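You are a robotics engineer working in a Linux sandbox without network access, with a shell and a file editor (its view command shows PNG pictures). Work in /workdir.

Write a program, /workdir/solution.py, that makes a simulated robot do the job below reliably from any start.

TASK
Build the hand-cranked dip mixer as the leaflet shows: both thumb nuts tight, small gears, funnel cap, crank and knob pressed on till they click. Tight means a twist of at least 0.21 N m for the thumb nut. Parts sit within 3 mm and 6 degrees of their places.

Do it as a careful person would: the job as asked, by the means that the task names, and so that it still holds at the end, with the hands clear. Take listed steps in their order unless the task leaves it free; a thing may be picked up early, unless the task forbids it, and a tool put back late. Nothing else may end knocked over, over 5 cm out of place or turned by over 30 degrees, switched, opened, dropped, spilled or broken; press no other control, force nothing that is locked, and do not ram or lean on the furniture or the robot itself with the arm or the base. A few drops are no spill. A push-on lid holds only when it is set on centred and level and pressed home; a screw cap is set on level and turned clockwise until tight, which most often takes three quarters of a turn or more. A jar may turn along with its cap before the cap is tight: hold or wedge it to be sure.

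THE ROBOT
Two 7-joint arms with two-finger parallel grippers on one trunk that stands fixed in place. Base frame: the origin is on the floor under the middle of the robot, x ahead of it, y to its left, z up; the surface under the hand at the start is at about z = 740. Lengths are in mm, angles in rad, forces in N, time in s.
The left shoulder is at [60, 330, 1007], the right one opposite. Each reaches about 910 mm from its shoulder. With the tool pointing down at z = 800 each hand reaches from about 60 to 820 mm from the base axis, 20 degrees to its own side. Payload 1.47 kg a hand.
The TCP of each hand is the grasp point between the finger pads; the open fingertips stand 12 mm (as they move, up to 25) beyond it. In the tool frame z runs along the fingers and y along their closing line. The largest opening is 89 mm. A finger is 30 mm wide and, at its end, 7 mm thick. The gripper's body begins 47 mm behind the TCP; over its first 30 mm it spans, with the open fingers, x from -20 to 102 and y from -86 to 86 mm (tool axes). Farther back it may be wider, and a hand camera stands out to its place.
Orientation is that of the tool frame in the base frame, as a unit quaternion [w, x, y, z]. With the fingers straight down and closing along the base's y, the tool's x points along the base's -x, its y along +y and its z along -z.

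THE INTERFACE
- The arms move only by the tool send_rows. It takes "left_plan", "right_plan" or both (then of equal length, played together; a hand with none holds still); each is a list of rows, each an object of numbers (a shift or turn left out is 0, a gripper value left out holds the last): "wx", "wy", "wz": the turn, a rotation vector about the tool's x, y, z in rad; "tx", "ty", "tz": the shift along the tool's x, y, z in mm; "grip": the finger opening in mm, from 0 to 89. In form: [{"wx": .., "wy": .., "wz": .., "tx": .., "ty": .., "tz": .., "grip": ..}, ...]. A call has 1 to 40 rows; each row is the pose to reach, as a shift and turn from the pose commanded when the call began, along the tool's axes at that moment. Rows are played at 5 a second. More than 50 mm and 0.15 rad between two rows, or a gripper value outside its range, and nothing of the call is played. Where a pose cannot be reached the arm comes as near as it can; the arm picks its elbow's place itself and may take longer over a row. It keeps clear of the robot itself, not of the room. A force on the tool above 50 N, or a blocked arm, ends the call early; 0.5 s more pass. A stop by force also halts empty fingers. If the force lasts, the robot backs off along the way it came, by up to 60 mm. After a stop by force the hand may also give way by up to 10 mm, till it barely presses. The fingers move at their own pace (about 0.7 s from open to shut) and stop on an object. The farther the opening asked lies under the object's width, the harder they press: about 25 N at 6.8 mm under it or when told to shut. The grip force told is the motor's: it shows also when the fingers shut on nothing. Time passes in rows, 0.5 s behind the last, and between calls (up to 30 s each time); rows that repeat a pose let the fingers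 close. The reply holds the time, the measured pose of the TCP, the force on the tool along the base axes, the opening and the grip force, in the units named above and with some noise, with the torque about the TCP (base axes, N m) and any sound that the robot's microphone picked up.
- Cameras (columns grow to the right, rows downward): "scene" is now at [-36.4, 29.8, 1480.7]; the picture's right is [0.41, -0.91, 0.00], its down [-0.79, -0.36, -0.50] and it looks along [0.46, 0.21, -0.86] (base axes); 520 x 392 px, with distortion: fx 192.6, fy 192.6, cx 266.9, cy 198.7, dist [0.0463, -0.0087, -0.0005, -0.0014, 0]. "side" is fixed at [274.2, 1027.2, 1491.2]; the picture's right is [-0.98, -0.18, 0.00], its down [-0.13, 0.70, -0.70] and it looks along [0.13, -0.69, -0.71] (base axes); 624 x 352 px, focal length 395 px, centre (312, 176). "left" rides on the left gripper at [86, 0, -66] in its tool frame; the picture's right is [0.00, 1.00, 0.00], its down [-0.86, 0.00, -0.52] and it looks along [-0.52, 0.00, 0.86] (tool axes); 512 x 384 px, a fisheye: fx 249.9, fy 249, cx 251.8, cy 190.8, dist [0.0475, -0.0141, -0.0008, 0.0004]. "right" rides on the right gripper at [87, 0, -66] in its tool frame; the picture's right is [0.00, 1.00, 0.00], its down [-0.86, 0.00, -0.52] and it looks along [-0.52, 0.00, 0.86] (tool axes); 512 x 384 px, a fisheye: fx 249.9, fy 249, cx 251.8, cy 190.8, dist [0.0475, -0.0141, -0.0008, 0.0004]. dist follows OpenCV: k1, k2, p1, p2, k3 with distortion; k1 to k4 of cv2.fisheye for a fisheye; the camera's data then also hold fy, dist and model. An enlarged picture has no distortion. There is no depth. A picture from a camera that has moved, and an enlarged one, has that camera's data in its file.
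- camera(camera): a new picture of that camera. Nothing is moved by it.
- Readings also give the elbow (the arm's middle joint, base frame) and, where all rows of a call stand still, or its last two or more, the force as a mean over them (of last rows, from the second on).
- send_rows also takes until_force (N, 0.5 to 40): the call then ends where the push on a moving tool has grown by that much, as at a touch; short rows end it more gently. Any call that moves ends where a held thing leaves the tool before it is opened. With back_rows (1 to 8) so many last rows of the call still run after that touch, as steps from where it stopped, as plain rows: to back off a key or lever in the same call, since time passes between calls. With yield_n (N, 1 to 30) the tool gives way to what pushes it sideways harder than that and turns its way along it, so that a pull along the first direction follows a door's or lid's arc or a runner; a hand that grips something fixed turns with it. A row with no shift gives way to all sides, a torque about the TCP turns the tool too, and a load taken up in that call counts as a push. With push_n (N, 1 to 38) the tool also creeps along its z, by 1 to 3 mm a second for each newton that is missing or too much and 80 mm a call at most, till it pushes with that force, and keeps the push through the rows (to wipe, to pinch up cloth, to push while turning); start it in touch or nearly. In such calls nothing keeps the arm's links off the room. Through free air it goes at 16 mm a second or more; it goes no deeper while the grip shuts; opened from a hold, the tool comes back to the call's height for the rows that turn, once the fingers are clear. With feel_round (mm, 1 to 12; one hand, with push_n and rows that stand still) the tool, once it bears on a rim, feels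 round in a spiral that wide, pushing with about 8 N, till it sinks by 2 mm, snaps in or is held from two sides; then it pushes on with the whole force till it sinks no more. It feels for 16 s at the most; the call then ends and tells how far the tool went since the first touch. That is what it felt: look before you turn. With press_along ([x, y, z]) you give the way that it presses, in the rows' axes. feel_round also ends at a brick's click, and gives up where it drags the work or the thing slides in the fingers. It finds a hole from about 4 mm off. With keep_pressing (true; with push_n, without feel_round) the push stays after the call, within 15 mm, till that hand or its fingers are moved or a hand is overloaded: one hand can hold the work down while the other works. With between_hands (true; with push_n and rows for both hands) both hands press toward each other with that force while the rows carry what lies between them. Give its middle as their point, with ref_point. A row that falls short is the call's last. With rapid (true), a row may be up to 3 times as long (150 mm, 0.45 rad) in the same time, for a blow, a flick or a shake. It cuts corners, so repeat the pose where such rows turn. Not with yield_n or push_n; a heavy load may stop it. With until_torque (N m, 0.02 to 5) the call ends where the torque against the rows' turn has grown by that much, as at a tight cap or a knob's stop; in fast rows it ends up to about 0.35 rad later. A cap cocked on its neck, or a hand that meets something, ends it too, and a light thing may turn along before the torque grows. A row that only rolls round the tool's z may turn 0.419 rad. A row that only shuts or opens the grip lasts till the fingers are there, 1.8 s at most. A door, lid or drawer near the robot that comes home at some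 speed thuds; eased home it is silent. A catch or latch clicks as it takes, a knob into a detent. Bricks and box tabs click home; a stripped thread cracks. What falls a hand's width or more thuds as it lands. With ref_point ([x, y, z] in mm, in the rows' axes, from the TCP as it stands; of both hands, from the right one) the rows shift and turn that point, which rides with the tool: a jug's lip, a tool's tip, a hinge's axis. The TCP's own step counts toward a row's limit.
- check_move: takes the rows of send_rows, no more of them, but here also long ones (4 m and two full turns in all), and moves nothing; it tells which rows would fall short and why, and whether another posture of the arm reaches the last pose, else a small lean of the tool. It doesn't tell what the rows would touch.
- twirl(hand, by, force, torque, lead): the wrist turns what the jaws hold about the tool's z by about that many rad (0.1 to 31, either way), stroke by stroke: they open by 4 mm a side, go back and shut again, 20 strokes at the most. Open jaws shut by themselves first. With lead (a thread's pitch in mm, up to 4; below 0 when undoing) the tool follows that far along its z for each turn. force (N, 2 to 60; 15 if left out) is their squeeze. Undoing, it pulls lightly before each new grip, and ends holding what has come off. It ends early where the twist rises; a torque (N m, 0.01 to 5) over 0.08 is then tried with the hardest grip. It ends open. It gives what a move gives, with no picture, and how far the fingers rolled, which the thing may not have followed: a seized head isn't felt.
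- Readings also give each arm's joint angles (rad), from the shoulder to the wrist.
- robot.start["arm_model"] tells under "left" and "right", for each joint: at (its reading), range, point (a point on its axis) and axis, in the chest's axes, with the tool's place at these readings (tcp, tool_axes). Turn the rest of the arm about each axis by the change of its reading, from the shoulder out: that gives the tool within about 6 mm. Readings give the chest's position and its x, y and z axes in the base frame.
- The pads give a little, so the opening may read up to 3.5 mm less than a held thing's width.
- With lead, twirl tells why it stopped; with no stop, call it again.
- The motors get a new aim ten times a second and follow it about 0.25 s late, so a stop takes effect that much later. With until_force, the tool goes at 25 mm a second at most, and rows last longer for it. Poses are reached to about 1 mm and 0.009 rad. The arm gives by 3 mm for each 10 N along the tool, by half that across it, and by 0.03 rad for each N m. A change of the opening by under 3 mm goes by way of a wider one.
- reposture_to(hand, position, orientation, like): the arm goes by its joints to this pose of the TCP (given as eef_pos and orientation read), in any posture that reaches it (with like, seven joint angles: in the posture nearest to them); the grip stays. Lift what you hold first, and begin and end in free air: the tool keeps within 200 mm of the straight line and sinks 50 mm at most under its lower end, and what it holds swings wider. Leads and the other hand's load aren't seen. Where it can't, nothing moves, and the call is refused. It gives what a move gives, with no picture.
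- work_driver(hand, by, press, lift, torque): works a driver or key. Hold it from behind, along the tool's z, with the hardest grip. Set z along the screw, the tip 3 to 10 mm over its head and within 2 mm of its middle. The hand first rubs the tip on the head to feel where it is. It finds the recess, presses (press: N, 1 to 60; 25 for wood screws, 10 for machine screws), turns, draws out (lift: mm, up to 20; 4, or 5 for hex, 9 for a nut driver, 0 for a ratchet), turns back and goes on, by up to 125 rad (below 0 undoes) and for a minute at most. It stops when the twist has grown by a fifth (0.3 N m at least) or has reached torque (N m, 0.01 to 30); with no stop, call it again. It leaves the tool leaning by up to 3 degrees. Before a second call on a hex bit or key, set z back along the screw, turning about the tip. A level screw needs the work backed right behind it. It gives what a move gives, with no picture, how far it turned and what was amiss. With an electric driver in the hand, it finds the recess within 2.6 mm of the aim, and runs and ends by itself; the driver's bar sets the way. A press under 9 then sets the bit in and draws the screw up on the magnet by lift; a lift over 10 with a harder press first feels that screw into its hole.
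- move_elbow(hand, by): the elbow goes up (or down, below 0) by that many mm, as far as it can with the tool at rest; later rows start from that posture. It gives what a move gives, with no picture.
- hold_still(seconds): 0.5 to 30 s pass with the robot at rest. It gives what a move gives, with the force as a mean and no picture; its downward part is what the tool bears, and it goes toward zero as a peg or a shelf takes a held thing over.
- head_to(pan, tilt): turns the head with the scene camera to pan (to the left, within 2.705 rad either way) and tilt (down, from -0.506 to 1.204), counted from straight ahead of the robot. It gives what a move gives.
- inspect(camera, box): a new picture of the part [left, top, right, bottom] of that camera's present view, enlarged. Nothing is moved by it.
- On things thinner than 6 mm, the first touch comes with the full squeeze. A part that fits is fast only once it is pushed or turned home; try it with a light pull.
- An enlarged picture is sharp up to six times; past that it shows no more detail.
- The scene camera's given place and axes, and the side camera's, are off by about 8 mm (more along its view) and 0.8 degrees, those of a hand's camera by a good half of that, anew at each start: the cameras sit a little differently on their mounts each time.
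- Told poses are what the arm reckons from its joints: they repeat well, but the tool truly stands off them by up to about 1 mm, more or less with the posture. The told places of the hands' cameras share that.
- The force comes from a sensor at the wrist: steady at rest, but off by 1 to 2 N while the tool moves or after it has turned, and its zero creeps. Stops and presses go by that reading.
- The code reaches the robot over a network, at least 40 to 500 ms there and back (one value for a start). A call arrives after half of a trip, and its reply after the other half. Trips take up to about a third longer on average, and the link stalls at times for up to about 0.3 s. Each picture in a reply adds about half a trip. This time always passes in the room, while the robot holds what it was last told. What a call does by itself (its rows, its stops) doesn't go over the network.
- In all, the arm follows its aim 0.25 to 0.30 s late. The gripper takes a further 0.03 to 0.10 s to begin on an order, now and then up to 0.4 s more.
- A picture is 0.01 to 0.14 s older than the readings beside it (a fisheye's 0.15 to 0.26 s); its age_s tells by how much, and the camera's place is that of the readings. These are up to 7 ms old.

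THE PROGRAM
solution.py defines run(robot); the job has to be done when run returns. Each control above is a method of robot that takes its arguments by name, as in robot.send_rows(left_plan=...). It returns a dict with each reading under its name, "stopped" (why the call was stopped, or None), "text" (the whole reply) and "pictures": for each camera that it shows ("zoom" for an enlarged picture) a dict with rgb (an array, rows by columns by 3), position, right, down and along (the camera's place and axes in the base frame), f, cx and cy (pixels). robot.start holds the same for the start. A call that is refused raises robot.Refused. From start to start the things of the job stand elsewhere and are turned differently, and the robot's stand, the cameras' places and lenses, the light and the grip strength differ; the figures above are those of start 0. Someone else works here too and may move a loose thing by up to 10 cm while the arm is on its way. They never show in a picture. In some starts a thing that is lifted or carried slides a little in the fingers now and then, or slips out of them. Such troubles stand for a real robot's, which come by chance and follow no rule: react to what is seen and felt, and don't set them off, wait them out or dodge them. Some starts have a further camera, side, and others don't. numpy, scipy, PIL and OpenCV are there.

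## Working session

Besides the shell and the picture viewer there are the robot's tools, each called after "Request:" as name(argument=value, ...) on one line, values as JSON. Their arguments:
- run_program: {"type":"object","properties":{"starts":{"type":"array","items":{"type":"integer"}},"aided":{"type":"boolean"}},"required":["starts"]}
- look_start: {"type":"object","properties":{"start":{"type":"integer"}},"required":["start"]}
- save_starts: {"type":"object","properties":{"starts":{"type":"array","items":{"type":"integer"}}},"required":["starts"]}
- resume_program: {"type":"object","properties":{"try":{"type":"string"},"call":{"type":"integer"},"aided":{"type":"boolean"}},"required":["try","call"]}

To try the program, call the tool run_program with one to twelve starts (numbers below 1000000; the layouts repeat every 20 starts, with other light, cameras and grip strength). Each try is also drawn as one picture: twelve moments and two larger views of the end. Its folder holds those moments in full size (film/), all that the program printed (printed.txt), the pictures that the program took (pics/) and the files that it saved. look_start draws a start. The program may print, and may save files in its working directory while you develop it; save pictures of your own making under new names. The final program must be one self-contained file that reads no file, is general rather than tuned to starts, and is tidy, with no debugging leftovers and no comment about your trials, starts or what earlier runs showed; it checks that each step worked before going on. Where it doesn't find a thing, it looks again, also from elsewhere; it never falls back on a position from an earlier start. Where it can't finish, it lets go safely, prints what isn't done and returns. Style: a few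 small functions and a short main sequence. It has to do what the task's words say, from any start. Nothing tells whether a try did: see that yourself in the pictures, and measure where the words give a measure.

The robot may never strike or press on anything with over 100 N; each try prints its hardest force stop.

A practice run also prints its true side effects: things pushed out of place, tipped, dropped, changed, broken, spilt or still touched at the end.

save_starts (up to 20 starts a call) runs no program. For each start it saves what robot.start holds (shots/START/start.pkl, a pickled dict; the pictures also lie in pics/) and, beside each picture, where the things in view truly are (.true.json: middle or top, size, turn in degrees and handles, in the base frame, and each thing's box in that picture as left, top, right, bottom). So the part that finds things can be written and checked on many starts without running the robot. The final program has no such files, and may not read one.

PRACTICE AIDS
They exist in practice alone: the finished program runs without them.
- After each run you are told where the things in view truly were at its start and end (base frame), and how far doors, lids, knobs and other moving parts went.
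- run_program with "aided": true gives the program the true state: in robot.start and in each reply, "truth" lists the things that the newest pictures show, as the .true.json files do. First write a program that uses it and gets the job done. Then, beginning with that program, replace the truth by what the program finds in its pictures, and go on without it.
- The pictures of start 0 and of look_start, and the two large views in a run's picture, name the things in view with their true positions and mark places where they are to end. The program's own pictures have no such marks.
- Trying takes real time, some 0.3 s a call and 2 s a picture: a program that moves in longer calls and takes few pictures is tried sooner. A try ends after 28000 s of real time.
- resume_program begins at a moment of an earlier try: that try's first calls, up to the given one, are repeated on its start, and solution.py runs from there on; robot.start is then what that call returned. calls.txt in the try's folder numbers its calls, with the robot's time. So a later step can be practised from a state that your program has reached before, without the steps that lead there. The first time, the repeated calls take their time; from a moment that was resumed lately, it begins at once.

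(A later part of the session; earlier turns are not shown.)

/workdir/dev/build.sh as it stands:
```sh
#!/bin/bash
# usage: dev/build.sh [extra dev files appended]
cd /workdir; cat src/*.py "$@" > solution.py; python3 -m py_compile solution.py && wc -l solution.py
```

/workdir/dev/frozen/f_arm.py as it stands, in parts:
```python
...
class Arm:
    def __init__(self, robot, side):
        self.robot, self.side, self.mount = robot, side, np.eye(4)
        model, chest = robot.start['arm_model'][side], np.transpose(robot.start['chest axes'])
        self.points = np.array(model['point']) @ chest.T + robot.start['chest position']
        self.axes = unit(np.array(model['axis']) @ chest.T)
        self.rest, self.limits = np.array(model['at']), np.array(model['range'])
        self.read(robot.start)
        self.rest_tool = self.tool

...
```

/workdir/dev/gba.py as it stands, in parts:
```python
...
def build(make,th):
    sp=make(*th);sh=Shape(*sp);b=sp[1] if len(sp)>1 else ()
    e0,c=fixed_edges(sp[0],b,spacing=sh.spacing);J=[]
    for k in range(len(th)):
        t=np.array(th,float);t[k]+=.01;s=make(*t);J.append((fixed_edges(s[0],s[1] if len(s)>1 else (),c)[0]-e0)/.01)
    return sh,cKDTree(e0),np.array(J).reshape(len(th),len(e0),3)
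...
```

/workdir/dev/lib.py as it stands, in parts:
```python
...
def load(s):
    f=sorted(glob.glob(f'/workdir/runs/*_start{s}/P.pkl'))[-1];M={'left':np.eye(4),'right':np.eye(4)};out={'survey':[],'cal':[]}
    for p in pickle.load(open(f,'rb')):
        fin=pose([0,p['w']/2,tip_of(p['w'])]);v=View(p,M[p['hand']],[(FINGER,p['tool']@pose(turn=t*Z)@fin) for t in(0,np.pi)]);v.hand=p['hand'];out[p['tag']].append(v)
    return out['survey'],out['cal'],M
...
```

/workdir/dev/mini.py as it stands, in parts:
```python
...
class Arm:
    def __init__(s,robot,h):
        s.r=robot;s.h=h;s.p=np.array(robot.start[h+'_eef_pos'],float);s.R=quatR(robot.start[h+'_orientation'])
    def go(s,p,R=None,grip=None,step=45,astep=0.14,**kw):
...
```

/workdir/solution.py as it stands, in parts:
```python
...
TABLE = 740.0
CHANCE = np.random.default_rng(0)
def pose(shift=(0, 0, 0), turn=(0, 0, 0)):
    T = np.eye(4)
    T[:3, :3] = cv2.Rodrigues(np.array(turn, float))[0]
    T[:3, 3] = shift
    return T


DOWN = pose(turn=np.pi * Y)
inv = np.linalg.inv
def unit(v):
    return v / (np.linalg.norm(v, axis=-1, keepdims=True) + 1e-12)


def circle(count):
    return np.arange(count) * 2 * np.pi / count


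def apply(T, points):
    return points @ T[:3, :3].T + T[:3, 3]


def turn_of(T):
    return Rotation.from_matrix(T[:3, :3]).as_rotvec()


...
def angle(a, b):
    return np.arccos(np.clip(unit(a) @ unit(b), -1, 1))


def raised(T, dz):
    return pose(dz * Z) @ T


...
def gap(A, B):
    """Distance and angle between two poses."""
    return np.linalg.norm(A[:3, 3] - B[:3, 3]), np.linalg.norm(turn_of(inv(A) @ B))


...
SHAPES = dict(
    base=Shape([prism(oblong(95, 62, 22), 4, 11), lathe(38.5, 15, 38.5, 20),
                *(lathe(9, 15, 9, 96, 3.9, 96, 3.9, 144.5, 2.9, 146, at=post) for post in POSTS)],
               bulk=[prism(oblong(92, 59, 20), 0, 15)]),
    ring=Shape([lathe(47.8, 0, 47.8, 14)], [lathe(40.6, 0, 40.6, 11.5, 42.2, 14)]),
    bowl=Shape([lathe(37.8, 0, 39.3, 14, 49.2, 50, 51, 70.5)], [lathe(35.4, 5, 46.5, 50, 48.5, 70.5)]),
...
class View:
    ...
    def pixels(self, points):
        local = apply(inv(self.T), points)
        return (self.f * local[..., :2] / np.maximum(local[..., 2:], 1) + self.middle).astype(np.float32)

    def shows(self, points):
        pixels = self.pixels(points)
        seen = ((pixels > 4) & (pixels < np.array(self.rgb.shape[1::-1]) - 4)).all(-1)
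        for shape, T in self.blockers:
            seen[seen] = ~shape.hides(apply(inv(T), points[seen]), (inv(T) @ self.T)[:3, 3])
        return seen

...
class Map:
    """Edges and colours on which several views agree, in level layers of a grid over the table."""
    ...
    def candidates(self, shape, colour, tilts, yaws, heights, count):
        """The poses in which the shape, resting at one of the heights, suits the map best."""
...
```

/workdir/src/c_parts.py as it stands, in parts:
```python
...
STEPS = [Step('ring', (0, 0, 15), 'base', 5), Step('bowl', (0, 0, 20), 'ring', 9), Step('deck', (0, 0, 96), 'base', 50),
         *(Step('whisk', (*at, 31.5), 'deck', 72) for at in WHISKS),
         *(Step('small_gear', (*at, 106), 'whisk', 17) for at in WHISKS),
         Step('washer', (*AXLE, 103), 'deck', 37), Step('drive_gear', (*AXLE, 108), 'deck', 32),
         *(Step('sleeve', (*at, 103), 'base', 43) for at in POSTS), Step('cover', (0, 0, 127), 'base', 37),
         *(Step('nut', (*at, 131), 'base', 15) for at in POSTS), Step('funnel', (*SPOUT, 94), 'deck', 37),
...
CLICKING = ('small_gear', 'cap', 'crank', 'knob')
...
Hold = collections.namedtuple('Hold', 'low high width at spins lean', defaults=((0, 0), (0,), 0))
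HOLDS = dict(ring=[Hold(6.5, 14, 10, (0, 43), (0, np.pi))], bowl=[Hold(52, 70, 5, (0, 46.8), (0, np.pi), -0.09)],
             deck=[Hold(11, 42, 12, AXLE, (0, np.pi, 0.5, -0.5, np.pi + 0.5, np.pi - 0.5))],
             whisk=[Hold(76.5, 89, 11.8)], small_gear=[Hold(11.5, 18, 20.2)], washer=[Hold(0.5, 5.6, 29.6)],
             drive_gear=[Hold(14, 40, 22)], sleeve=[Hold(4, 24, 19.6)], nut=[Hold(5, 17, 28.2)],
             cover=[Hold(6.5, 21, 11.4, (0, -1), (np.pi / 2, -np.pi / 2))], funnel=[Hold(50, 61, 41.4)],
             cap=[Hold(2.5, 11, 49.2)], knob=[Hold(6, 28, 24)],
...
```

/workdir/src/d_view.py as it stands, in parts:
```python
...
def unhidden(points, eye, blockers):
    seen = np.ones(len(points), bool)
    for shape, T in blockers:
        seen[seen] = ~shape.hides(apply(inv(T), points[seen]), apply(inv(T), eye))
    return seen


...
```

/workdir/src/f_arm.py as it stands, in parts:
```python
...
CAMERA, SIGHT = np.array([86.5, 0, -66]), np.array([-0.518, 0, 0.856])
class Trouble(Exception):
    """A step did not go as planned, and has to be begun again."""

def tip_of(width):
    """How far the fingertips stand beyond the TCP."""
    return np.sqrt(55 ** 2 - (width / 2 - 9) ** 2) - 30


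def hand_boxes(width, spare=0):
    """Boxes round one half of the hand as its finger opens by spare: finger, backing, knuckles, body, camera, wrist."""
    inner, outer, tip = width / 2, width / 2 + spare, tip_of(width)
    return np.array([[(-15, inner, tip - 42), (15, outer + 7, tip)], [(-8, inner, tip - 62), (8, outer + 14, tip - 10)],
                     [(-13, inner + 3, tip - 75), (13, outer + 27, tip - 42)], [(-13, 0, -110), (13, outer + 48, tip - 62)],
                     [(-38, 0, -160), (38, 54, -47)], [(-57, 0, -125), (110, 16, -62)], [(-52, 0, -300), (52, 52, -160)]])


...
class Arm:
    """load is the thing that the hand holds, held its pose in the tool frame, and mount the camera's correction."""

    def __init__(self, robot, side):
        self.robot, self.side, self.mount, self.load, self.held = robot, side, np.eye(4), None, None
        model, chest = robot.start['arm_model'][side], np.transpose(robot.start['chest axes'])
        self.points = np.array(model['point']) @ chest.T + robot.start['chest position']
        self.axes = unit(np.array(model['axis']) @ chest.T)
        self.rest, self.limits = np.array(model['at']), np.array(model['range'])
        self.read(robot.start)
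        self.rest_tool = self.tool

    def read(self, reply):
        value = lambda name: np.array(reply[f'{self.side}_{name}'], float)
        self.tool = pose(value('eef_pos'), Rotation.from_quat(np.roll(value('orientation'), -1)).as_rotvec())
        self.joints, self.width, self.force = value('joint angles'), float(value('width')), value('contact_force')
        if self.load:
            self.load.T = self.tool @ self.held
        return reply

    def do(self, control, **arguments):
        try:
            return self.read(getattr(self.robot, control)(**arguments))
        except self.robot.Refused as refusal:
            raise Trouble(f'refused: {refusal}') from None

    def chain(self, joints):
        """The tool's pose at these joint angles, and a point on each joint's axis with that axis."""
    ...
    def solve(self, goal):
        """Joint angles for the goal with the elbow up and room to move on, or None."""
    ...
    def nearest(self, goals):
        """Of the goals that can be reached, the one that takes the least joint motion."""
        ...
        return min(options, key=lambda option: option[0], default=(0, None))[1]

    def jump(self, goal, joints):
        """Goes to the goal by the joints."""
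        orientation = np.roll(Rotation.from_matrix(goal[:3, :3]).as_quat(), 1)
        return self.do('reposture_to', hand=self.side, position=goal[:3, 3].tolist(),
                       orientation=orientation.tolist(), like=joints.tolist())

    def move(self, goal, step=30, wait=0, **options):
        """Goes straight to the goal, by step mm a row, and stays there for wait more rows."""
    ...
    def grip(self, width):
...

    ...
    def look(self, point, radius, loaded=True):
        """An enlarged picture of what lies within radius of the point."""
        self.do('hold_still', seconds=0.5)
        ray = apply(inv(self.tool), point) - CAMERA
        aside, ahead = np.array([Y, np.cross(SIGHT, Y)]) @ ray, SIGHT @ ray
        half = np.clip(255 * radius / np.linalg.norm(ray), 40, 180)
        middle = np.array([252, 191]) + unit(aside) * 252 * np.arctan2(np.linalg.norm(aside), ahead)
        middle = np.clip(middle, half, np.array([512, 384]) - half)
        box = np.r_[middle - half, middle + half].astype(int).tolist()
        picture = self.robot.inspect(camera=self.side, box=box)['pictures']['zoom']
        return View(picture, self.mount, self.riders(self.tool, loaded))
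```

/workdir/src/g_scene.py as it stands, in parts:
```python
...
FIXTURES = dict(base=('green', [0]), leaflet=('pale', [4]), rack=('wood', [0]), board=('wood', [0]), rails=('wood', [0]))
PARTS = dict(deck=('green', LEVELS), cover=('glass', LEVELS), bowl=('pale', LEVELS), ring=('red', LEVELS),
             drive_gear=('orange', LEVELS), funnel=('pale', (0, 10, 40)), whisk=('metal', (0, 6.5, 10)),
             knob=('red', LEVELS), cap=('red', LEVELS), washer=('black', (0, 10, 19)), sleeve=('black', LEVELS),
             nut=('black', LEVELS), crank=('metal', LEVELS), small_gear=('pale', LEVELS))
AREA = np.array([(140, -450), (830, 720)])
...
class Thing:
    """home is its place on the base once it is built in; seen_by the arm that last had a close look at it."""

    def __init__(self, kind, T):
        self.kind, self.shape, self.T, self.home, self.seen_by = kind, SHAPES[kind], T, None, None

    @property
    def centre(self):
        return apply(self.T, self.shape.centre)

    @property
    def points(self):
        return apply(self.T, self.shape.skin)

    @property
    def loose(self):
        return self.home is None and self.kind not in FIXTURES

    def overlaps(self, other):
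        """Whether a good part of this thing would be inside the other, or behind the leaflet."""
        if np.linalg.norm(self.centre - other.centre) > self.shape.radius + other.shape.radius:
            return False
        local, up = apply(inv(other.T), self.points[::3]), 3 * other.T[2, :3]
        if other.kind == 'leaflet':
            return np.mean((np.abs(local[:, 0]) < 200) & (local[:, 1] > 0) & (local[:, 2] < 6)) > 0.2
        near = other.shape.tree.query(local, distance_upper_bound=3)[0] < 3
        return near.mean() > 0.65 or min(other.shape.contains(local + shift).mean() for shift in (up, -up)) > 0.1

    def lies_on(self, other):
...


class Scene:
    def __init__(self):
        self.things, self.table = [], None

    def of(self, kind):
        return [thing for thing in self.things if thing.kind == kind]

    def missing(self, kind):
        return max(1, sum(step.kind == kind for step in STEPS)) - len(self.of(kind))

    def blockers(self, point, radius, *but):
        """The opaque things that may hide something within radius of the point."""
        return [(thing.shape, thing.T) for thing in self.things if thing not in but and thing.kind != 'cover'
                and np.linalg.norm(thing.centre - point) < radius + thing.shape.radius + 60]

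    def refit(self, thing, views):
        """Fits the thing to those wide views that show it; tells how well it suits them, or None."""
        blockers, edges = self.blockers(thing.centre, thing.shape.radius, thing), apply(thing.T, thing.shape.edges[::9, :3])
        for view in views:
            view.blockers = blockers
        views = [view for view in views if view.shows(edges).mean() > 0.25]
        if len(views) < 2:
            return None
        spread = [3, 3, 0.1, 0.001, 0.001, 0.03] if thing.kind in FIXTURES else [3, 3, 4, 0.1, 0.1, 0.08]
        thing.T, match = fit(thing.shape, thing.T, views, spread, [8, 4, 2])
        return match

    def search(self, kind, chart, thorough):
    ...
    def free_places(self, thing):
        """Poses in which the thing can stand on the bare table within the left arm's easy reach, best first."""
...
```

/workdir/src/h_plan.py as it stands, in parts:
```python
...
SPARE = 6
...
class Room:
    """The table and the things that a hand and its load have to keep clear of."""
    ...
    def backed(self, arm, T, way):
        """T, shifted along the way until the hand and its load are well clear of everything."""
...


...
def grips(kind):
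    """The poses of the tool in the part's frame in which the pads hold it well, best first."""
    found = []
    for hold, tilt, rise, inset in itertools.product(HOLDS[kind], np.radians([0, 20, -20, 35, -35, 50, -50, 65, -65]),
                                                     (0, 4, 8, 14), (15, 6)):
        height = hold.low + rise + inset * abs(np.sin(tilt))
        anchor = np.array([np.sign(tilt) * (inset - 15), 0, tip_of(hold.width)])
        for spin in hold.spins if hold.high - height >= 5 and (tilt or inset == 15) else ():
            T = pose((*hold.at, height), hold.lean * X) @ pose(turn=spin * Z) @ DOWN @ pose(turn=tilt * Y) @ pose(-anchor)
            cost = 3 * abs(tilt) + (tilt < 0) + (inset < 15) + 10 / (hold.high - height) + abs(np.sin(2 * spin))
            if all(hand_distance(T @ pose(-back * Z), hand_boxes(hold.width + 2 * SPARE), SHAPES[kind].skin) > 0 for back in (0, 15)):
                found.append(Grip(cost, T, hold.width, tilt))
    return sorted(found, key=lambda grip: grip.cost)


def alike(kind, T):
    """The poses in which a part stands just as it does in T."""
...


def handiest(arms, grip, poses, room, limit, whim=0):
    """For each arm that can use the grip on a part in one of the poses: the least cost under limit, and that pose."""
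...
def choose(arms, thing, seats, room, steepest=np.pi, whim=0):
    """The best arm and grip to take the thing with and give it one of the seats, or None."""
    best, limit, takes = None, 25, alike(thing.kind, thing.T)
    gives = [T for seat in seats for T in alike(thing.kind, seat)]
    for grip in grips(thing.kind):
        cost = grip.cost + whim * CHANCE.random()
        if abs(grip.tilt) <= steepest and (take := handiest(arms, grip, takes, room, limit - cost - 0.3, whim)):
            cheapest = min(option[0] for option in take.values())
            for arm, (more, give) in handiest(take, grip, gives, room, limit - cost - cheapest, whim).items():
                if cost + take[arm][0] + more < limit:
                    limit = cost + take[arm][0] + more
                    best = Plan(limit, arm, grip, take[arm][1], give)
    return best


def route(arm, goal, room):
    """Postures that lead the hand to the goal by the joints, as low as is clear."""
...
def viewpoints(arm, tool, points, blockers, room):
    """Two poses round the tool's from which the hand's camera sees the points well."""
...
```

```bash
cd /workdir && python3 - <<'E'
p='/workdir/src/g_scene.py';s=open(p).read()
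s=s.replace('''    """home is its place on the base once it is built in; seen_by the arm that last had a close look at it."""

    def __init__(self, kind, T):
        self.kind, self.shape, self.T, self.home, self.seen_by = kind, SHAPES[kind], T, None, None
''','''    """step is the leaflet's step that has built it in."""

    def __init__(self, kind, T):
        self.kind, self.shape, self.T, self.step = kind, SHAPES[kind], T, None
''')
s=s.replace("return self.home is None and self.kind not in FIXTURES","return self.step is None and self.kind not in FIXTURES")
s=s.replace('''class Scene:
''','''class Group:
    """Things that move as one, as one shape whose frame is the robot's."""

    def __init__(self, things):
        self.things, self.centre = things, things[0].centre

    def outline(self, eye):
        lines = [(thing.shape.outline(apply(inv(thing.T), eye)), thing.T) for thing in self.things]
        lines = np.vstack([np.c_[apply(T, own[:, :3]), own[:, 3:] @ T[:3, :3].T] for own, T in lines])
        return lines[unhidden(lines[:, :3], eye, [(thing.shape, thing.T) for thing in self.things if thing.kind != 'cover'])]


class Scene:
''')
s=s.replace('''    def blockers(self, point''','''    @property
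    def mixer(self):
        return self.of('base') + [thing for thing in self.things if thing.step]

    def seat(self, step):
        """Where the step's part belongs, going by the part that it is set onto."""
        frame = self.of('base')[0].T
        seat = frame @ pose(step.place)
        mates = [thing for thing in self.mixer if thing.kind == step.mate]
        mate = min(mates, key=lambda thing: gap(thing.T, seat)[0])
        seat[:3, 3] = apply(mate.T, np.subtract(step.place, mate.step.place if mate.step else 0))
        return seat, mate

    def blockers(self, point''')
s=s.replace('''    def refit(self, thing, views):''','''    def adjust(self, thing, views, spread, reaches, frame=None):
        """Fits the thing to the views, and tells how well it suits them."""
        for view in views:
            view.blockers = self.blockers(thing.centre, thing.shape.radius, thing)
        thing.T, match = fit(thing.shape, thing.T, views, spread, reaches, frame)
        return match

    def adjust_mixer(self, views, point):
        """Fits all that is built so far to the views as one, about the point."""
        for view in views:
            view.blockers = self.blockers(point, 100, *self.mixer)
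        shift, match = fit(Group(self.mixer), np.eye(4), views, [2, 2, 1, 0.002, 0.002, 0.01], [8, 4, 1.5], pose(point))
        for thing in self.mixer:
            thing.T = shift @ thing.T
        return match

    def refit(self, thing, views):''')
s=s.replace('''        thing.T, match = fit(thing.shape, thing.T, views, spread, [8, 4, 2])
        return match
''','''        return self.adjust(thing, views, spread, [8, 4, 2])
''')
open(p,'w').write(s)
p='/workdir/src/f_arm.py';s=open(p).read()
s=s.replace('''            return self.read(getattr(self.robot, control)(**arguments))
        except self.robot.Refused as refusal:
            raise Trouble(f'refused: {refusal}') from None
''','''            reply = self.read(getattr(self.robot, control)(**arguments))
        except self.robot.Refused as refusal:
            raise Trouble(f'refused: {refusal}') from None
        if self.load and self.width < 0.5 * self.gripped:
            raise Lost(f'the {self.load.kind} has slipped out of the fingers')
        return reply
''')
s=s.replace('''def tip_of''','''class Lost(Trouble):
    """A part is not where it was thought to be."""


def tip_of''',1)
s=s.replace('''    """load is the thing that the hand holds, held its pose in the tool frame, and mount the camera's correction."""
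''','''    """mount corrects the camera's pose; load is the thing in the hand, held its pose there, gripped its width."""
''')
s=s.replace("self.robot, self.side, self.mount, self.load, self.held = robot, side, np.eye(4), None, None","self.robot, self.side, self.mount = robot, side, np.eye(4)\n        self.load, self.held, self.gripped = None, None, 0")
open(p,'w').write(s)
E
cat > src/i_work.py <<'E'


# ---------------------------------------------------------------- the job

class Builder:
    def __init__(self, robot):
        self.arms, self.scene, self.whim = [Arm(robot, 'left'), Arm(robot, 'right')], Scene(), 0

    def room(self, *but):
        return Room(thing for thing in self.scene.things if thing not in but)

    def go(self, arm, goal):
        stops = route(arm, goal, self.room(arm.load))
        for joints in stops:
            reply = arm.jump(goal if joints is stops[-1] else arm.chain(joints)[0], joints)
            if reply['stopped']:
                raise Trouble(reply['stopped'])

    def park(self, arm):
        place = np.array([330, 500 * np.sign(arm.points[0][1]), 1060])
        if np.linalg.norm(arm.tool[:3, 3] - place) > 30:
            self.go(arm, arm.nearest(pose(place, yaw * Z) @ DOWN for yaw in circle(12)))

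    def travel(self, arm, goal):
        """Takes the hand to the goal, with the other one out of the way."""
        self.park(self.arms[arm.side == 'left'])
        self.go(arm, goal)

    # -------- looking

    def glances(self, spots):
        """Wide pictures from high above the table: from each (x, y) towards each (x, y), the fingers out of view."""
        views = []
        for eye, target in spots:
            eye, target, arm = np.r_[eye, 1120.0], np.r_[target, TABLE], self.arms[int(np.mean([eye[1], target[1]]) < 0)]
            goal = arm.nearest(pose(eye, np.cross(-Z, unit(target - eye))) @ pose(turn=yaw * Z) @ DOWN
                               @ pose(turn=0.245 * Y) @ pose(-CAMERA) for yaw in circle(12))
            if goal is not None:
                if arm.width < 80:
                    arm.grip(89)
                self.travel(arm, goal)
                views.append(arm.look(target, 0.455 * np.linalg.norm(target - eye)))
        return views

    def sweep(self):
        rows = ((270, 250), (380, 380), (490, 530), (600, 680))
        return self.glances(((x, y), (ahead, y)) for k, y in enumerate((-360, -220, -80, 60, 200, 340, 480, 620))
                            for x, ahead in rows[::(-1) ** k])

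    def scan(self, point):
        """Looks afresh at what is round the point."""
        middle = np.clip(point[:2], (310, -350), (560, 600))
        views = self.glances((middle + shift, point[:2]) for shift in np.array([(-1, -1), (1, -1), (0, 0), (1, 1), (-1, 1)]) * 65)
        self.scene.update(views, (point[:2] - 170, point[:2] + 170))

    def calibrate(self, arm, T):
        """Corrects the pose of the hand's camera from pictures of the base all round; tells whether they agreed."""
        middle, shape = T[:3, 3] + 60 * Z, SHAPES['base']
        out = unit((middle - arm.points[0]) * [1, 1, 0])
        stations = [(150, -2.1), (150, 0), (150, 2.1), (240, 2.1), (240, 0), (240, -2.1)]
        for lean in (0, 0.2, 0.4, 0.6):
            goals = [pose(middle, lean * np.cross(out, Z)) @ pose(turn=(np.arctan2(-out[1], -out[0]) + yaw) * Z) @ DOWN
                     @ pose(-distance * Z) for distance, yaw in stations]
            if all(arm.solve(goal) is not None for goal in goals):
                break
        views = []
        for goal in goals:
            self.travel(arm, goal)
            views.append(arm.look(middle - 30 * Z, 115))
        arm.mount[:] = np.eye(4)
        T, _ = fit(shape, T, views, [6, 6, 0.3, 0.001, 0.001, 0.04, 3, 3, 5, 0.006, 0.006, 0.006], [16, 10, 5, 2], T)
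        return all(fit(shape, T, [view], [0.2] * 3 + [0.001] * 3, [2])[1] > 0.35 for view in views)

    def get_bearings(self):
        views = self.sweep()
        guesses = Map(views, (250, -150), (750, 400)).candidates(SHAPES['base'], 'green', [(0, 0, 0)], circle(120)[:60], range(-10, 11, 5))
        if not guesses:
            raise Trouble('the base is not in sight')
        T = raised(guesses[0][0], TABLE - guesses[0][0][2, 3])
        self.scene.things = [Thing('base', T)]
        agreed = all(self.calibrate(arm, T) for arm in self.arms)
        self.scene.things = []
        self.scene.update(views, AREA)
        if not agreed or self.scene.missing('base'):
            raise Trouble('the pictures of the base do not agree')
        base, = self.scene.of('base')
        base.T = base.T @ pose(turn=np.pi * Z * (base.T[0, 1] < 0))

    def close_views(self, arm, tool, thing, point, radius):
        """Two pictures, from near the tool's pose, of what the thing shows within radius of the point."""
        lines = apply(thing.T, thing.shape.outline(apply(inv(thing.T), apply(tool, CAMERA - 70 * Z)))[:, :3])
        lines = lines[np.argsort(np.linalg.norm(lines - point, axis=1))]
        lines = lines[:max(20, np.sum(np.linalg.norm(lines - point, axis=1) < radius))]
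        blockers, views = self.scene.blockers(point, radius, thing, arm.load), []
        for goal in viewpoints(arm, tool, CHANCE.permutation(lines)[:60], blockers, self.room(arm.load)):
            self.travel(arm, goal)
            views.append(arm.look(point, radius))
        return views

    def examine(self, arm, tool, thing):
        """Measures the thing's pose from close by."""
        views = self.close_views(arm, tool, thing, thing.centre, thing.shape.radius + 12)
        if self.scene.adjust(thing, views, [3, 3, 3, 0.12, 0.12, 0.08], [7, 3.5, 1.5]) < 0.3:
            raise Lost(f'the {thing.kind} is not where it was')

    def examine_load(self, arm):
        """Measures how the thing sits in the fingers."""
        thing, view = arm.load, arm.look(arm.load.centre, arm.load.shape.radius + 8, loaded=False)
        frame = arm.tool @ pose(15 * Z)
        match = self.scene.adjust(thing, [view], [1, 0.5, 1, 0.015, 0.04, 0.03], [6, 3, 1.2], frame)
        arm.held = inv(arm.tool) @ thing.T
        if match < 0.25:
            raise Trouble(f'the {thing.kind} is not in the fingers as it should be')

    # -------- taking and giving

    def fetch(self, thing, seats, steepest=np.pi):
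        """Picks the thing up in a way that suits one of the seats, and returns the arm; None if there is no way."""
        plan = choose(self.arms, thing, seats, self.room(thing), steepest, self.whim)
        if plan:
            plan.arm.grip(plan.grip.width + 2 * SPARE)
            self.examine(plan.arm, plan.take @ plan.grip.T, thing)
            plan = choose([plan.arm], thing, seats, self.room(thing), steepest, self.whim)
        if not plan:
            return None
        arm, tool = plan.arm, plan.take @ plan.grip.T
        arm.grip(plan.grip.width + 2 * SPARE)
        self.travel(arm, self.room().backed(arm, tool, -tool[:3, 2]))
        view = arm.look(thing.centre, thing.shape.radius + 12)
        if self.scene.adjust(Thing(thing.kind, thing.T), [view], [0.3] * 3 + [0.005] * 3, [2]) < -1:
            raise Lost(f'the {thing.kind} has been moved')
        arm.move(tool @ pose(-6 * Z), step=5, until_force=5)
        arm.move(tool, step=2, until_force=4)
        if gap(arm.tool, tool)[0] > 2.5:
            raise Trouble(f'the fingers met something on their way to the {thing.kind}')
        arm.grip(0)
        if not -4.5 < arm.width - plan.grip.width < 2.5 or arm.width < 0.5:
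            raise Lost(f'the fingers did not close on the {thing.kind}')
        thing.T = plan.take
        arm.load, arm.held, arm.gripped = thing, inv(plan.grip.T), arm.width
        arm.move(self.room(thing).backed(arm, arm.tool, Z), step=8)
        self.examine_load(arm)
        return arm

    def aim(self, arm, seats):
        """The pose, at one of the seats, that the load is best given as it is held now."""
        poses = [T for seat in seats for T in alike(arm.load.kind, seat)]
        option = handiest([arm], Grip(0, inv(arm.held), arm.width, 0), poses, self.room(arm.load), 40, self.whim)
        if not option:
            raise Trouble(f'the {arm.load.kind} cannot be set down as it is held')
        return option[arm][1]

    def lower(self, arm, seat, force=5):
        """Brings the load over the seat and lowers it till it bears; tells how far above the seat it is then."""
        self.travel(arm, self.room(arm.load).backed(arm, seat @ inv(arm.held), Z))
        self.examine_load(arm)
        goal = seat @ inv(arm.held)
        for _ in range(2):
            arm.move(raised(goal, arm.tool[2, 3] - goal[2, 3]))
        arm.move(raised(goal, -3), step=2, until_force=force)
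        return arm.load.T[2, 3] - seat[2, 3]

    def release(self, arm):
        arm.load = None
        arm.grip(arm.width + 2 * SPARE)
        arm.move(self.room().backed(arm, arm.tool, -arm.tool[:3, 2]), step=8)

    def set_down(self, arm):
        thing = arm.load
        seat = self.aim(arm, self.scene.free_places(thing))
        self.lower(arm, seat, 3)
        self.release(arm)
        self.scan(thing.centre)

    def set_aside(self, thing):
        was = thing.centre
        arm = self.fetch(thing, self.scene.free_places(thing))
        if arm is None:
            raise Trouble(f'the {thing.kind} cannot be taken')
        self.set_down(arm)
        self.scan(was)

    # -------- building

    def find(self, kind):
        """A loose part of this kind with nothing on it."""
        if not any(thing.loose for thing in self.scene.of(kind)):
            self.scene.update(self.sweep(), AREA)
        loads = {thing: [other for other in self.scene.things if other.loose and other is not thing and other.lies_on(thing)]
                 for thing in self.scene.of(kind) if thing.loose}
        if not loads:
            raise Trouble(f'no {kind} is in sight')
        thing = min(loads, key=lambda thing: len(loads[thing]))
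        if loads[thing]:
            self.set_aside(max(loads[thing], key=lambda other: other.centre[2]))
            return self.find(kind)
        return thing

    def build_in(self, step):
        steepest = 0 if step.kind == 'nut' else 0.4 if step.kind in CLICKING else np.pi
        thing = self.find(step.kind)
        arm = self.fetch(thing, [self.scene.seat(step)[0]], steepest)
        if arm is None:
            self.set_aside(thing)
            raise Trouble(f'the {step.kind} had to be put down for a better grip')
        seat, mate = self.scene.seat(step)
        given = inv(seat) @ self.aim(arm, [seat])
        point = seat[:3, 3] + step.entry * Z * (thing.shape.radius < 60)
        views = self.close_views(arm, seat @ given @ inv(arm.held), mate, point, max(35, 1.1 * thing.shape.radius))
        arm.load.T = raised(arm.load.T, 1000)
        if self.scene.adjust_mixer(views, point) < 0.25:
            raise Trouble('the mixer is not where it was')
        self.scene.adjust(mate, views, [0.6, 0.6, 0.6, 0.004, 0.004, 0.02 * (mate.kind == 'crank') + 0.002], [2.5, 1.2], pose(point))
        seat, _ = self.scene.seat(step)
        height = self.lower(arm, seat @ given)
        if height > 3 and step.kind not in CLICKING + ('nut',):
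            arm.move(arm.tool, wait=1, push_n=8, feel_round=3, press_along=(-arm.tool[2, :3]).tolist())
            arm.move(raised(arm.tool, seat[2, 3] - 3 - (thing.T @ inv(given))[2, 3]), step=2, until_force=5)
        if step.kind in CLICKING:
            for _ in range(3):
                arm.move(raised(arm.tool, -8), step=1, until_force=9)
                if arm.force[2] > 28:
                    break
        tool = arm.tool
        if step.kind == 'nut':
            arm.load = None
            for _ in range(3):
                arm.do('twirl', hand=arm.side, by=20, force=20, torque=0.3, lead=1.25)
                break
        self.release(arm)
        thing.T = seat
        self.examine(arm, tool, thing)
        thing.step = step


def run(robot):
    builder = Builder(robot)
    builder.get_bearings()
    for step in STEPS:
        builder.build_in(step)
E
cat > dev/x_debug.py <<'E'


# ======== development wrapper
import pickle,base64,zlib,sys,traceback,time
np.set_printoptions(precision=2,suppress=True,linewidth=220)
LOG=open('log.txt','w');NCALL=[0];NOW=[0.];NFIT=[0];KIND={id(s):k for k,s in SHAPES.items()};KEEP=[]
def log(*a):
    print(f'[{NCALL[0]} t{NOW[0]:.0f}]',*a,file=LOG,flush=True)
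class Spy:
    def __init__(s,r): s.r=r;s.start=r.start;s.Refused=r.Refused
    def __getattr__(s,name):
        def call(**k):
            NCALL[0]+=1
            try: r=getattr(s.r,name)(**k)
            except s.r.Refused as e: log('REFUSED',name,e);raise
            NOW[0]=r.get('time_s',NOW[0])
            if name not in('inspect','hold_still') and (name!='reposture_to' or r['stopped']):
                h=k.get('hand') or ('left' if 'left_plan' in k else 'right');rows=k.get(h+'_plan',[{}])
                extra={a:b for a,b in r.items() if a not in('text','time_s','pictures','stopped','truth') and not a.startswith(('left','right','chest','head'))}
                log('   ',name,h[0],len(rows),{a:round(b,2) for a,b in rows[-1].items() if abs(b)>.009 or a=='grip'},{a:(np.round(b,2).tolist() if not isinstance(b,str) else b) for a,b in k.items() if not a.endswith('plan') and a!='hand'} or '','->',np.array(r[h+'_eef_pos']),'F',np.array(r[h+'_contact_force']),'M',np.array(r[h+'_wrist_torque']),'w',r[h+'_width'],'g',r[h+'_grasp_force'],r['stopped'] or '',extra or '',[l for l in r['text'].split('\n') if not l.startswith(('left','right','chest','head','time_s'))] or '')
            return r
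        return call
def overlay(v,shape,T0,T,size=400):
    im=v.rgb.copy()
    L=shape.outline(apply(inv(T),v.T[:3,3]));p=apply(T,L[:,:3]);p=p[v.shows(p)]
    for u in v.pixels(p): cv2.circle(im,(u*16).astype(int).tolist(),12,(0,255,255),-1,cv2.LINE_AA,4)
    return cv2.resize(im,(size,size),interpolation=cv2.INTER_AREA)
_fit=fit;QUIET=[0]
def fit(shape,T,views,spread,reaches,frame=None):
    T2,m=_fit(shape,T,views,spread,reaches,frame)
    if not QUIET[0]:
        F=pose(apply(T,shape.centre)) if frame is None else frame;D=inv(F)@T2@inv(T)@F;k=KIND.get(id(shape),'mixer');NFIT[0]+=1
        log(f'  fit#{NFIT[0]}',k,len(views),'m %.2f'%m,'d',D[:3,3],'deg',np.degrees(turn_of(D)),'at',T2[:3,3],'tilt %.1f'%np.degrees(angle(T2[:3,2],Z)))
        if len(views)<3:
            im=np.hstack([overlay(v,shape,T,T2) for v in views]);cv2.putText(im,f'{NFIT[0]} {k} {m:.2f}',(4,16),0,.55,(255,255,0),2)
            cv2.imwrite(f'fit{NFIT[0]:03d}.jpg',im[...,::-1])
            pickle.dump((k,T,T2,spread,reaches,frame,[(v.told,v.mount.copy(),v.f,v.middle,cv2.imencode('.jpg',v.rgb,[1,97])[1],[(KIND.get(id(s),'finger'),P) for s,P in v.riders+v.blockers]) for v in views],[(t.kind,t.T) for t in getattr(shape,'things',[])]),open(f'fit{NFIT[0]:03d}.pkl','wb'))
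    return T2,m
_update=Scene.update
def update(self,views,area):
    QUIET[0]=1;t=time.time();before={id(x):x.centre for x in self.things}
    try: _update(self,views,area)
    finally: QUIET[0]=0
    log('update',len(views),'%.0fs'%(time.time()-t),'missing',[k for k in {**FIXTURES,**PARTS} if self.missing(k)],'new',[(x.kind,x.centre.round().astype(int).tolist(),round(np.degrees(angle(x.T[:3,2],Z)))) for x in self.things if id(x) not in before])
    if len(views)<10 or before: pickle.dump([(v.told,v.mount.copy(),v.f,v.middle,cv2.imencode('.jpg',v.rgb,[1,95])[1],[]) for v in views],open(f'scan{NCALL[0]:04d}.pkl','wb'))
Scene.update=update
_choose=choose
def choose(arms,thing,*a,**k):
    t=time.time();p=_choose(arms,thing,*a,**k)
    log(' choose',thing.kind,'%.1fs'%(time.time()-t),p and f'{p.arm.side} cost {p.cost:.1f} tilt {np.degrees(p.grip.tilt):.0f} w {p.grip.width} G {p.grip.T[:3,3]}')
    return p
_init=Trouble.__init__
def _tinit(s,*a): log('TROUBLE',*a);_init(s,*a)
Trouble.__init__=_tinit
def state(b):
    return dict(things=[(t.kind,t.T,t.step and STEPS.index(t.step)) for t in b.scene.things],table=b.scene.table and b.scene.table.points,arms=[{k:v for k,v in vars(a).items() if k not in('robot','load')} for a in b.arms])
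_build=Builder.build_in
def build_in(self,step):
    n=STEPS.index(step);log('==== STEP',n,step.kind);pickle.dump(state(self),open(f'state{n:02d}_{NCALL[0]}.pkl','wb'))
    return _build(self,step)
Builder.build_in=build_in
RESUME=None
_Binit=Builder.__init__
def Binit(self,robot):
    if RESUME is None: return _Binit(self,robot)
    s=pickle.loads(zlib.decompress(base64.b64decode(RESUME)));NCALL[0]=s['call'];self.arms=[];self.scene=Scene();self.whim=0
    for d in s['arms']:
        a=Arm.__new__(Arm);a.__dict__.update(d);a.robot=robot;a.load=None;self.arms.append(a);a.read(robot.hold_still(seconds=.5))
    for k,T,n in s['things']:
        t=Thing(k,T);t.step=None if n is None else STEPS[n];self.scene.things.append(t)
    self.scene.table=Delaunay(s['table']);self.get_bearings=lambda:None
    done=[t.step for t in self.scene.things];self.build_in=lambda step:None if step in done else Builder.build_in(self,step)
Builder.__init__=Binit
_run=run
def run(robot):
    try: _run(Spy(robot))
    except Exception: log(traceback.format_exc());print(traceback.format_exc()[-300:])
    log('END');print('calls',NCALL[0],'t',NOW[0])
E
cat > dev/resume.sh <<'E'
#!/bin/bash
# usage: dev/resume.sh runs/NNN_startK/stateNN_CALL.pkl [extra.py] : builds solution.py with that state embedded
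cd /workdir; python3 - "$1" > /tmp/resume.py <<'P'
import sys,pickle,zlib,base64,re
s=pickle.load(open(sys.argv[1],'rb'));s['call']=int(re.findall(r'_(\d+)\.pkl',sys.argv[1])[0])
print('RESUME=%r'%base64.b64encode(zlib.compress(pickle.dumps(s))).decode())
P
shift; dev/build.sh dev/x_debug.py /tmp/resume.py "$@"
E
chmod +x dev/resume.sh
cat > dev/t_plan.py <<'E'
exec(open('/workdir/dev/lib.py').read())
class R:
    Refused=Exception
def setup(l):
    r=R();r.start=pickle.load(open(f'/workdir/shots/{l}/start.pkl','rb'));b=Builder(r)
    b.scene.things=[Thing(*t) for t in pickle.load(open(f'/workdir/dev/sc{l}.pkl','rb'))]
    b.scene.table=Delaunay(np.vstack([t.points[::40,:2] for t in b.scene.things]))
    base,=b.scene.of('base');base.T=base.T@pose(turn=np.pi*Z*(base.T[0,1]<0));return b
def show(p): return p and f'{p.arm.side[0].upper()}{np.degrees(p.grip.tilt):.0f}:{p.cost:.0f}'
if __name__=='__main__':
  for l in map(int,sys.argv[1:]):
    b=setup(l);sc=b.scene;out=[];t0=time.time()
    for st in STEPS:
        c=[t for t in sc.of(st.kind) if t.loose]
        if not c: out.append(st.kind+' MISSING');break
        on=lambda t:[o for o in sc.things if o.loose and o is not t and o.lies_on(t)]
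        th=min(c,key=lambda t:len(on(t)))
        for o in on(th):
            p=choose(b.arms,o,sc.free_places(o),b.room(o));out.append(f'(aside {o.kind} {show(p)})')
            if p: o.T=p.give
        steep=0 if st.kind=='nut' else .4 if st.kind in CLICKING else 4
        seat=sc.seat(st)[0];p=choose(b.arms,th,[seat],b.room(th),steep)
        if not p:
            p=choose(b.arms,th,sc.free_places(th),b.room(th));out.append(f'(relay {show(p)})')
            if p: th.T=p.give;p=choose(b.arms,th,[seat],b.room(th),steep)
        out.append(f'{st.kind[:6]} {show(p)}');th.T=seat;th.step=st
    print(l,'%.0fs'%(time.time()-t0),' '.join(out),flush=True)
E
export OMP_NUM_THREADS=1 OPENBLAS_NUM_THREADS=1; python3 dev/t_plan.py 12 6; cat dev/t_scene.log | grep -v '^  '
```

```text
12 21s ring L0:6 bowl L0:2 deck L0:1 whisk R0:3 whisk R0:3 small_ L0:3 (relay None) small_ None (relay L0:6) washer None drive_ L0:2 sleeve L0:2 sleeve R0:2 cover L0:2 nut L0:3 nut R0:3 funnel L0:2 cap R0:5 crank L0:8 knob L0:2
6 17s ring R0:6 bowl L0:2 deck L0:2 whisk R0:3 whisk R0:2 small_ R0:3 small_ R0:4 (relay R0:6) washer None drive_ R0:2 sleeve L0:2 sleeve R0:3 cover L0:3 nut L0:3 nut R0:3 funnel R0:2 cap L0:4 (relay None) crank None knob R0:2
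46 52 [] []
29 47 [] []
34 60 [] []
```

```bash
cd /workdir && export OMP_NUM_THREADS=1 OPENBLAS_NUM_THREADS=1; python3 - <<'E'
import cv2,numpy as np,pickle
im=cv2.imread('dev/or12.png');cv2.imwrite('dev/o.png',cv2.resize(im,None,fx=.65,fy=.65,interpolation=cv2.INTER_AREA))
print([(k,T[:3,3].round()) for k,T in pickle.load(open('dev/sc12.pkl','rb')) if k in('small_gear','base','crank','ring')])
E
```

```text
[('base', array([445., 219., 740.])), ('ring', array([349., 388., 739.])), ('crank', array([546., 135., 743.])), ('small_gear', array([255., -96., 742.])), ('small_gear', array([338., 255., 739.]))]
```

View /workdir/dev/o.png

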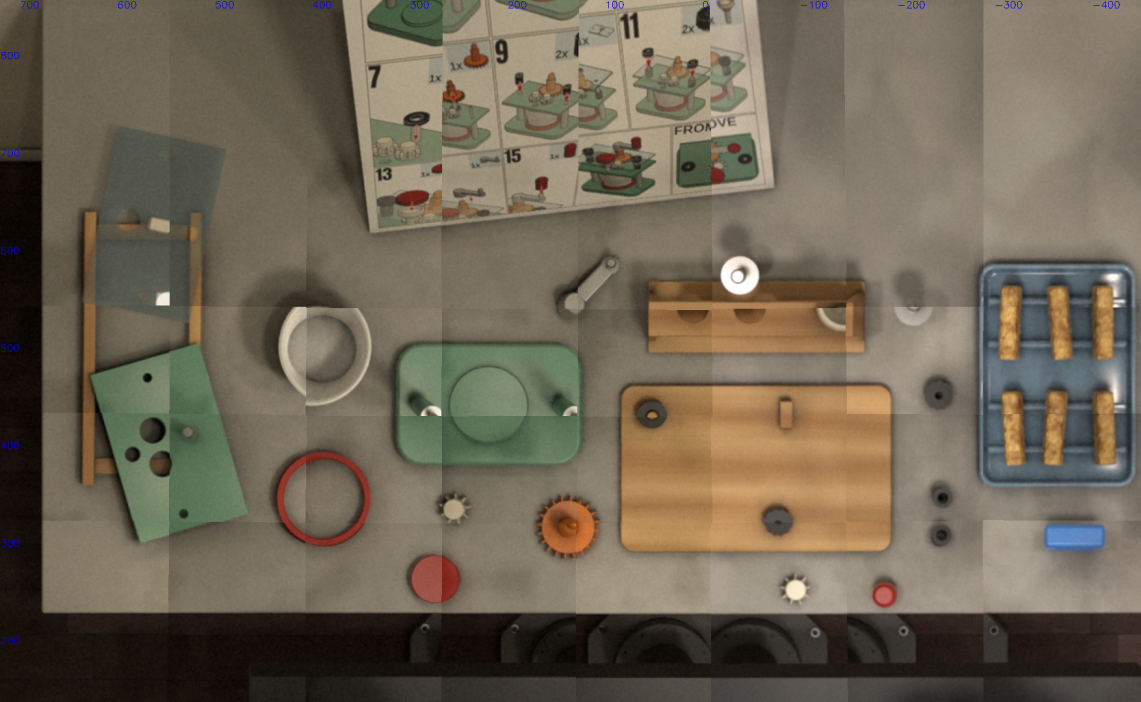

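```bash
cd /workdir && export OMP_NUM_THREADS=1 OPENBLAS_NUM_THREADS=1; python3 - <<'E'
def sub(p,a,b):
    s=open(p).read();assert a in s,(p,a);open(p,'w').write(s.replace(a,b))
sub('src/f_arm.py','''[(-38, 0, -160), (38, 54, -47)], [(-57, 0, -125), (110, 16, -62)], [(-52, 0, -300), (52, 52, -160)]])''','''[(-30, 0, -160), (38, 54, -47)], [(0, 0, -125), (110, 16, -62)], [(-57, 0, -160), (0, 30, -80)],
                     [(-52, 0, -300), (52, 52, -160)]])''')
sub('src/f_arm.py','finger, backing, knuckles, body, camera, wrist','finger, backing, knuckles, body, camera, plug, wrist')
sub('src/h_plan.py','(0, 4, 8, 14), (15, 6))','(0, 1, 3.5, 8, 14), (15, 6))')
sub('src/h_plan.py','hand_boxes(hold.width + 2 * SPARE), SHAPES','hand_boxes(hold.width + 2, SPARE), SHAPES')
sub('src/h_plan.py','gives = [T for seat in seats for T in alike(thing.kind, seat)]','gives = [T for seat in seats for T in alike(thing.kind, raised(seat, 2))]')
sub('src/c_parts.py','small_gear=[Hold(11.5, 18, 20.2)], washer=[Hold(0.5, 5.6, 29.6)]','small_gear=[Hold(8, 18.5, 20.2)], washer=[Hold(-0.5, 5.6, 29.6)]')
sub('src/g_scene.py','''        return self.adjust(thing, views, spread, [8, 4, 2])
''','''        match = self.adjust(thing, views, spread, [8, 4, 2])
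        thing.T = raised(thing.T, max(0, TABLE - thing.points[:, 2].min()) * thing.loose)
        return match
''')
sub('src/i_work.py','poses = [T for seat in seats for T in alike(arm.load.kind, seat)]','poses = [T for seat in seats for T in alike(arm.load.kind, raised(seat, 2))]')
sub('src/i_work.py','return option[arm][1]','return raised(option[arm][1], -2)')
sub('dev/t_plan.py',"    base,=b.scene.of","    for t in b.scene.things: t.T=raised(t.T,max(0,TABLE-t.points[:,2].min())*t.loose)\n    base,=b.scene.of")
E
python3 - <<'E'
exec(open('/workdir/dev/lib.py').read())
for k in HOLDS: print(k,len(grips(k)),sorted({round(np.degrees(g.tilt)) for g in grips(k)}),grips(k)[0].T[:3,3])
E
python3 dev/t_plan.py 12 6 0; dev/build.sh dev/x_debug.py
```

```text
ring 8 [-20, 0, 20] [-0.   43.   31.35]
bowl 56 [-50, -35, -20, 0, 20, 35, 50] [-0.   49.01 76.51]
deck 480 [-65, -50, -35, -20, 0, 20, 35, 50, 65] [-0.   30.7  35.92]
whisk 27 [-65, -50, -35, -20, 0, 20, 35, 50, 65] [ -0.     0.   101.41]
small_gear 5 [-35, -20, 0, 20] [-0.    0.   36.49]
washer 2 [0] [-0.    0.   24.19]
drive_gear 77 [-65, -50, -35, -20, 0, 20, 35, 50, 65] [-0.    0.   38.96]
sleeve 61 [-65, -50, -35, -20, 0, 20, 35, 50, 65] [-0.    0.   28.99]
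nut 27 [-65, -50, -35, -20, 0, 20, 35, 50, 65] [-0.    0.   29.76]
cover 72 [-65, -50, -35, -20, 0, 20, 35, 50, 65] [-0.  -1.  31.4]
funnel 21 [-65, -50, -35, -20, 0, 20, 35, 50, 65] [-0.    0.   73.74]
cap 9 [-35, -20, 0, 20, 35] [-0.    0.   25.24]
knob 65 [-65, -50, -35, -20, 0, 20, 35, 50, 65] [-0.    0.   30.92]
crank 92 [-65, -50, -35, -20, 0, 20, 35, 50, 65] [-0.    0.   28.85]
12 32s ring L0:4 bowl L0:2 deck L0:1 whisk R0:3 whisk R0:3 small_ L0:3 small_ R0:4 washer L0:6 drive_ L0:2 sleeve L0:2 sleeve R0:2 cover L0:2 nut L0:3 nut R0:3 funnel L0:2 cap R0:4 (relay None) crank None knob L0:2
6 23s ring R0:4 bowl L0:2 deck L0:2 whisk R0:2 whisk R0:2 small_ R0:3 small_ R0:3 washer R0:6 drive_ R0:2 sleeve L0:2 sleeve R0:3 cover L0:3 nut L0:3 nut R0:3 funnel R0:2 cap L0:4 (relay None) crank None knob R0:2
0 28s ring L0:4 bowl L0:2 deck L0:1 whisk R0:2 (relay None) whisk None small_ R0:4 small_ L0:4 washer L0:6 drive_ L0:2 sleeve L0:3 sleeve L0:2 cover L0:2 nut L0:3 nut L0:3 funnel L0:2 cap R0:4 crank L0:4 knob L-20:7
1264 solution.py
```

Request:
run_program(starts=[42])

```text
start 42: the program ran to its end; ended at 939 s after 724 calls; force stops 0; side effects: none; picture: runs/013_start42/film.png
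truly, at the start (base frame, mm): mixer base middle [493.0, 225.0, 813.0], turned 86.0 degrees; bowl ring middle [437.0, 425.0, 747.0], turned -87.0 degrees; dip bowl middle [638.0, 421.0, 775.0], turned -85.0 degrees; gear deck middle [520.0, 604.0, 776.0], turned 93.0 degrees; mixer whisk middle [689.0, 45.0, 785.0], turned -171.0 degrees; mixer whisk middle [602.0, 66.0, 792.0], turned -92.0 degrees; thrust washer middle [535.0, 53.0, 761.0], turned -90.0 degrees; drive gear middle [534.0, -29.0, 778.0], turned -59.0 degrees; spacer sleeve middle [369.0, 153.0, 752.0], turned 137.0 degrees; spacer sleeve middle [696.0, 197.0, 752.0], turned -160.0 degrees; gear cover middle [691.0, 597.0, 765.0], turned -93.0 degrees; feed funnel middle [635.0, -130.0, 811.0], turned -90.0 degrees; small gear middle [371.0, -39.0, 749.0], turned 140.0 degrees; small gear middle [613.0, 153.0, 749.0], turned -81.0 degrees; thumb nut middle [382.0, 307.0, 748.0], turned 26.0 degrees; thumb nut middle [415.0, 47.0, 758.0], turned 125.0 degrees
truly, at the end (base frame, mm): mixer base middle [493.0, 225.0, 813.0], turned 86.0 degrees; bowl ring middle [494.0, 225.0, 763.0], turned 172.0 degrees; dip bowl middle [494.0, 225.0, 796.0], turned -165.0 degrees; gear deck middle [498.0, 223.0, 858.0], turned -94.0 degrees; mixer whisk middle [483.0, 207.0, 817.0], turned -86.0 degrees; mixer whisk middle [484.0, 242.0, 817.0], turned -47.0 degrees; thrust washer middle [524.0, 221.0, 845.0], turned -123.0 degrees; drive gear middle [524.0, 221.0, 876.0], turned -18.0 degrees; spacer sleeve middle [488.0, 153.0, 855.0], turned 29.0 degrees; spacer sleeve middle [498.0, 296.0, 855.0], turned -105.0 degrees; gear cover middle [479.0, 226.0, 888.0], turned 86.0 degrees; feed funnel middle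 [635.0, -130.0, 811.0], turned -90.0 degrees; small gear middle [484.0, 242.0, 856.0], turned 124.0 degrees; small gear middle [483.0, 207.0, 856.0], turned 6.0 degrees; thumb nut middle [382.0, 307.0, 748.0], turned 26.0 degrees; thumb nut middle [661.0, 181.0, 748.0], turned 96.0 degrees
uild_in(step)
    ~~~~~~~~~~~~~~~~^^^^^^
  File "solution.py", line 1246, in build_in
    return _build(self,step)
  File "solution.py", line 1151, in build_in
    raise Trouble(f'the {step.kind} had to be put down for a better grip')
<run_path>.Trouble: the nut had to be put down for a better grip

calls 724 t 939.3
```

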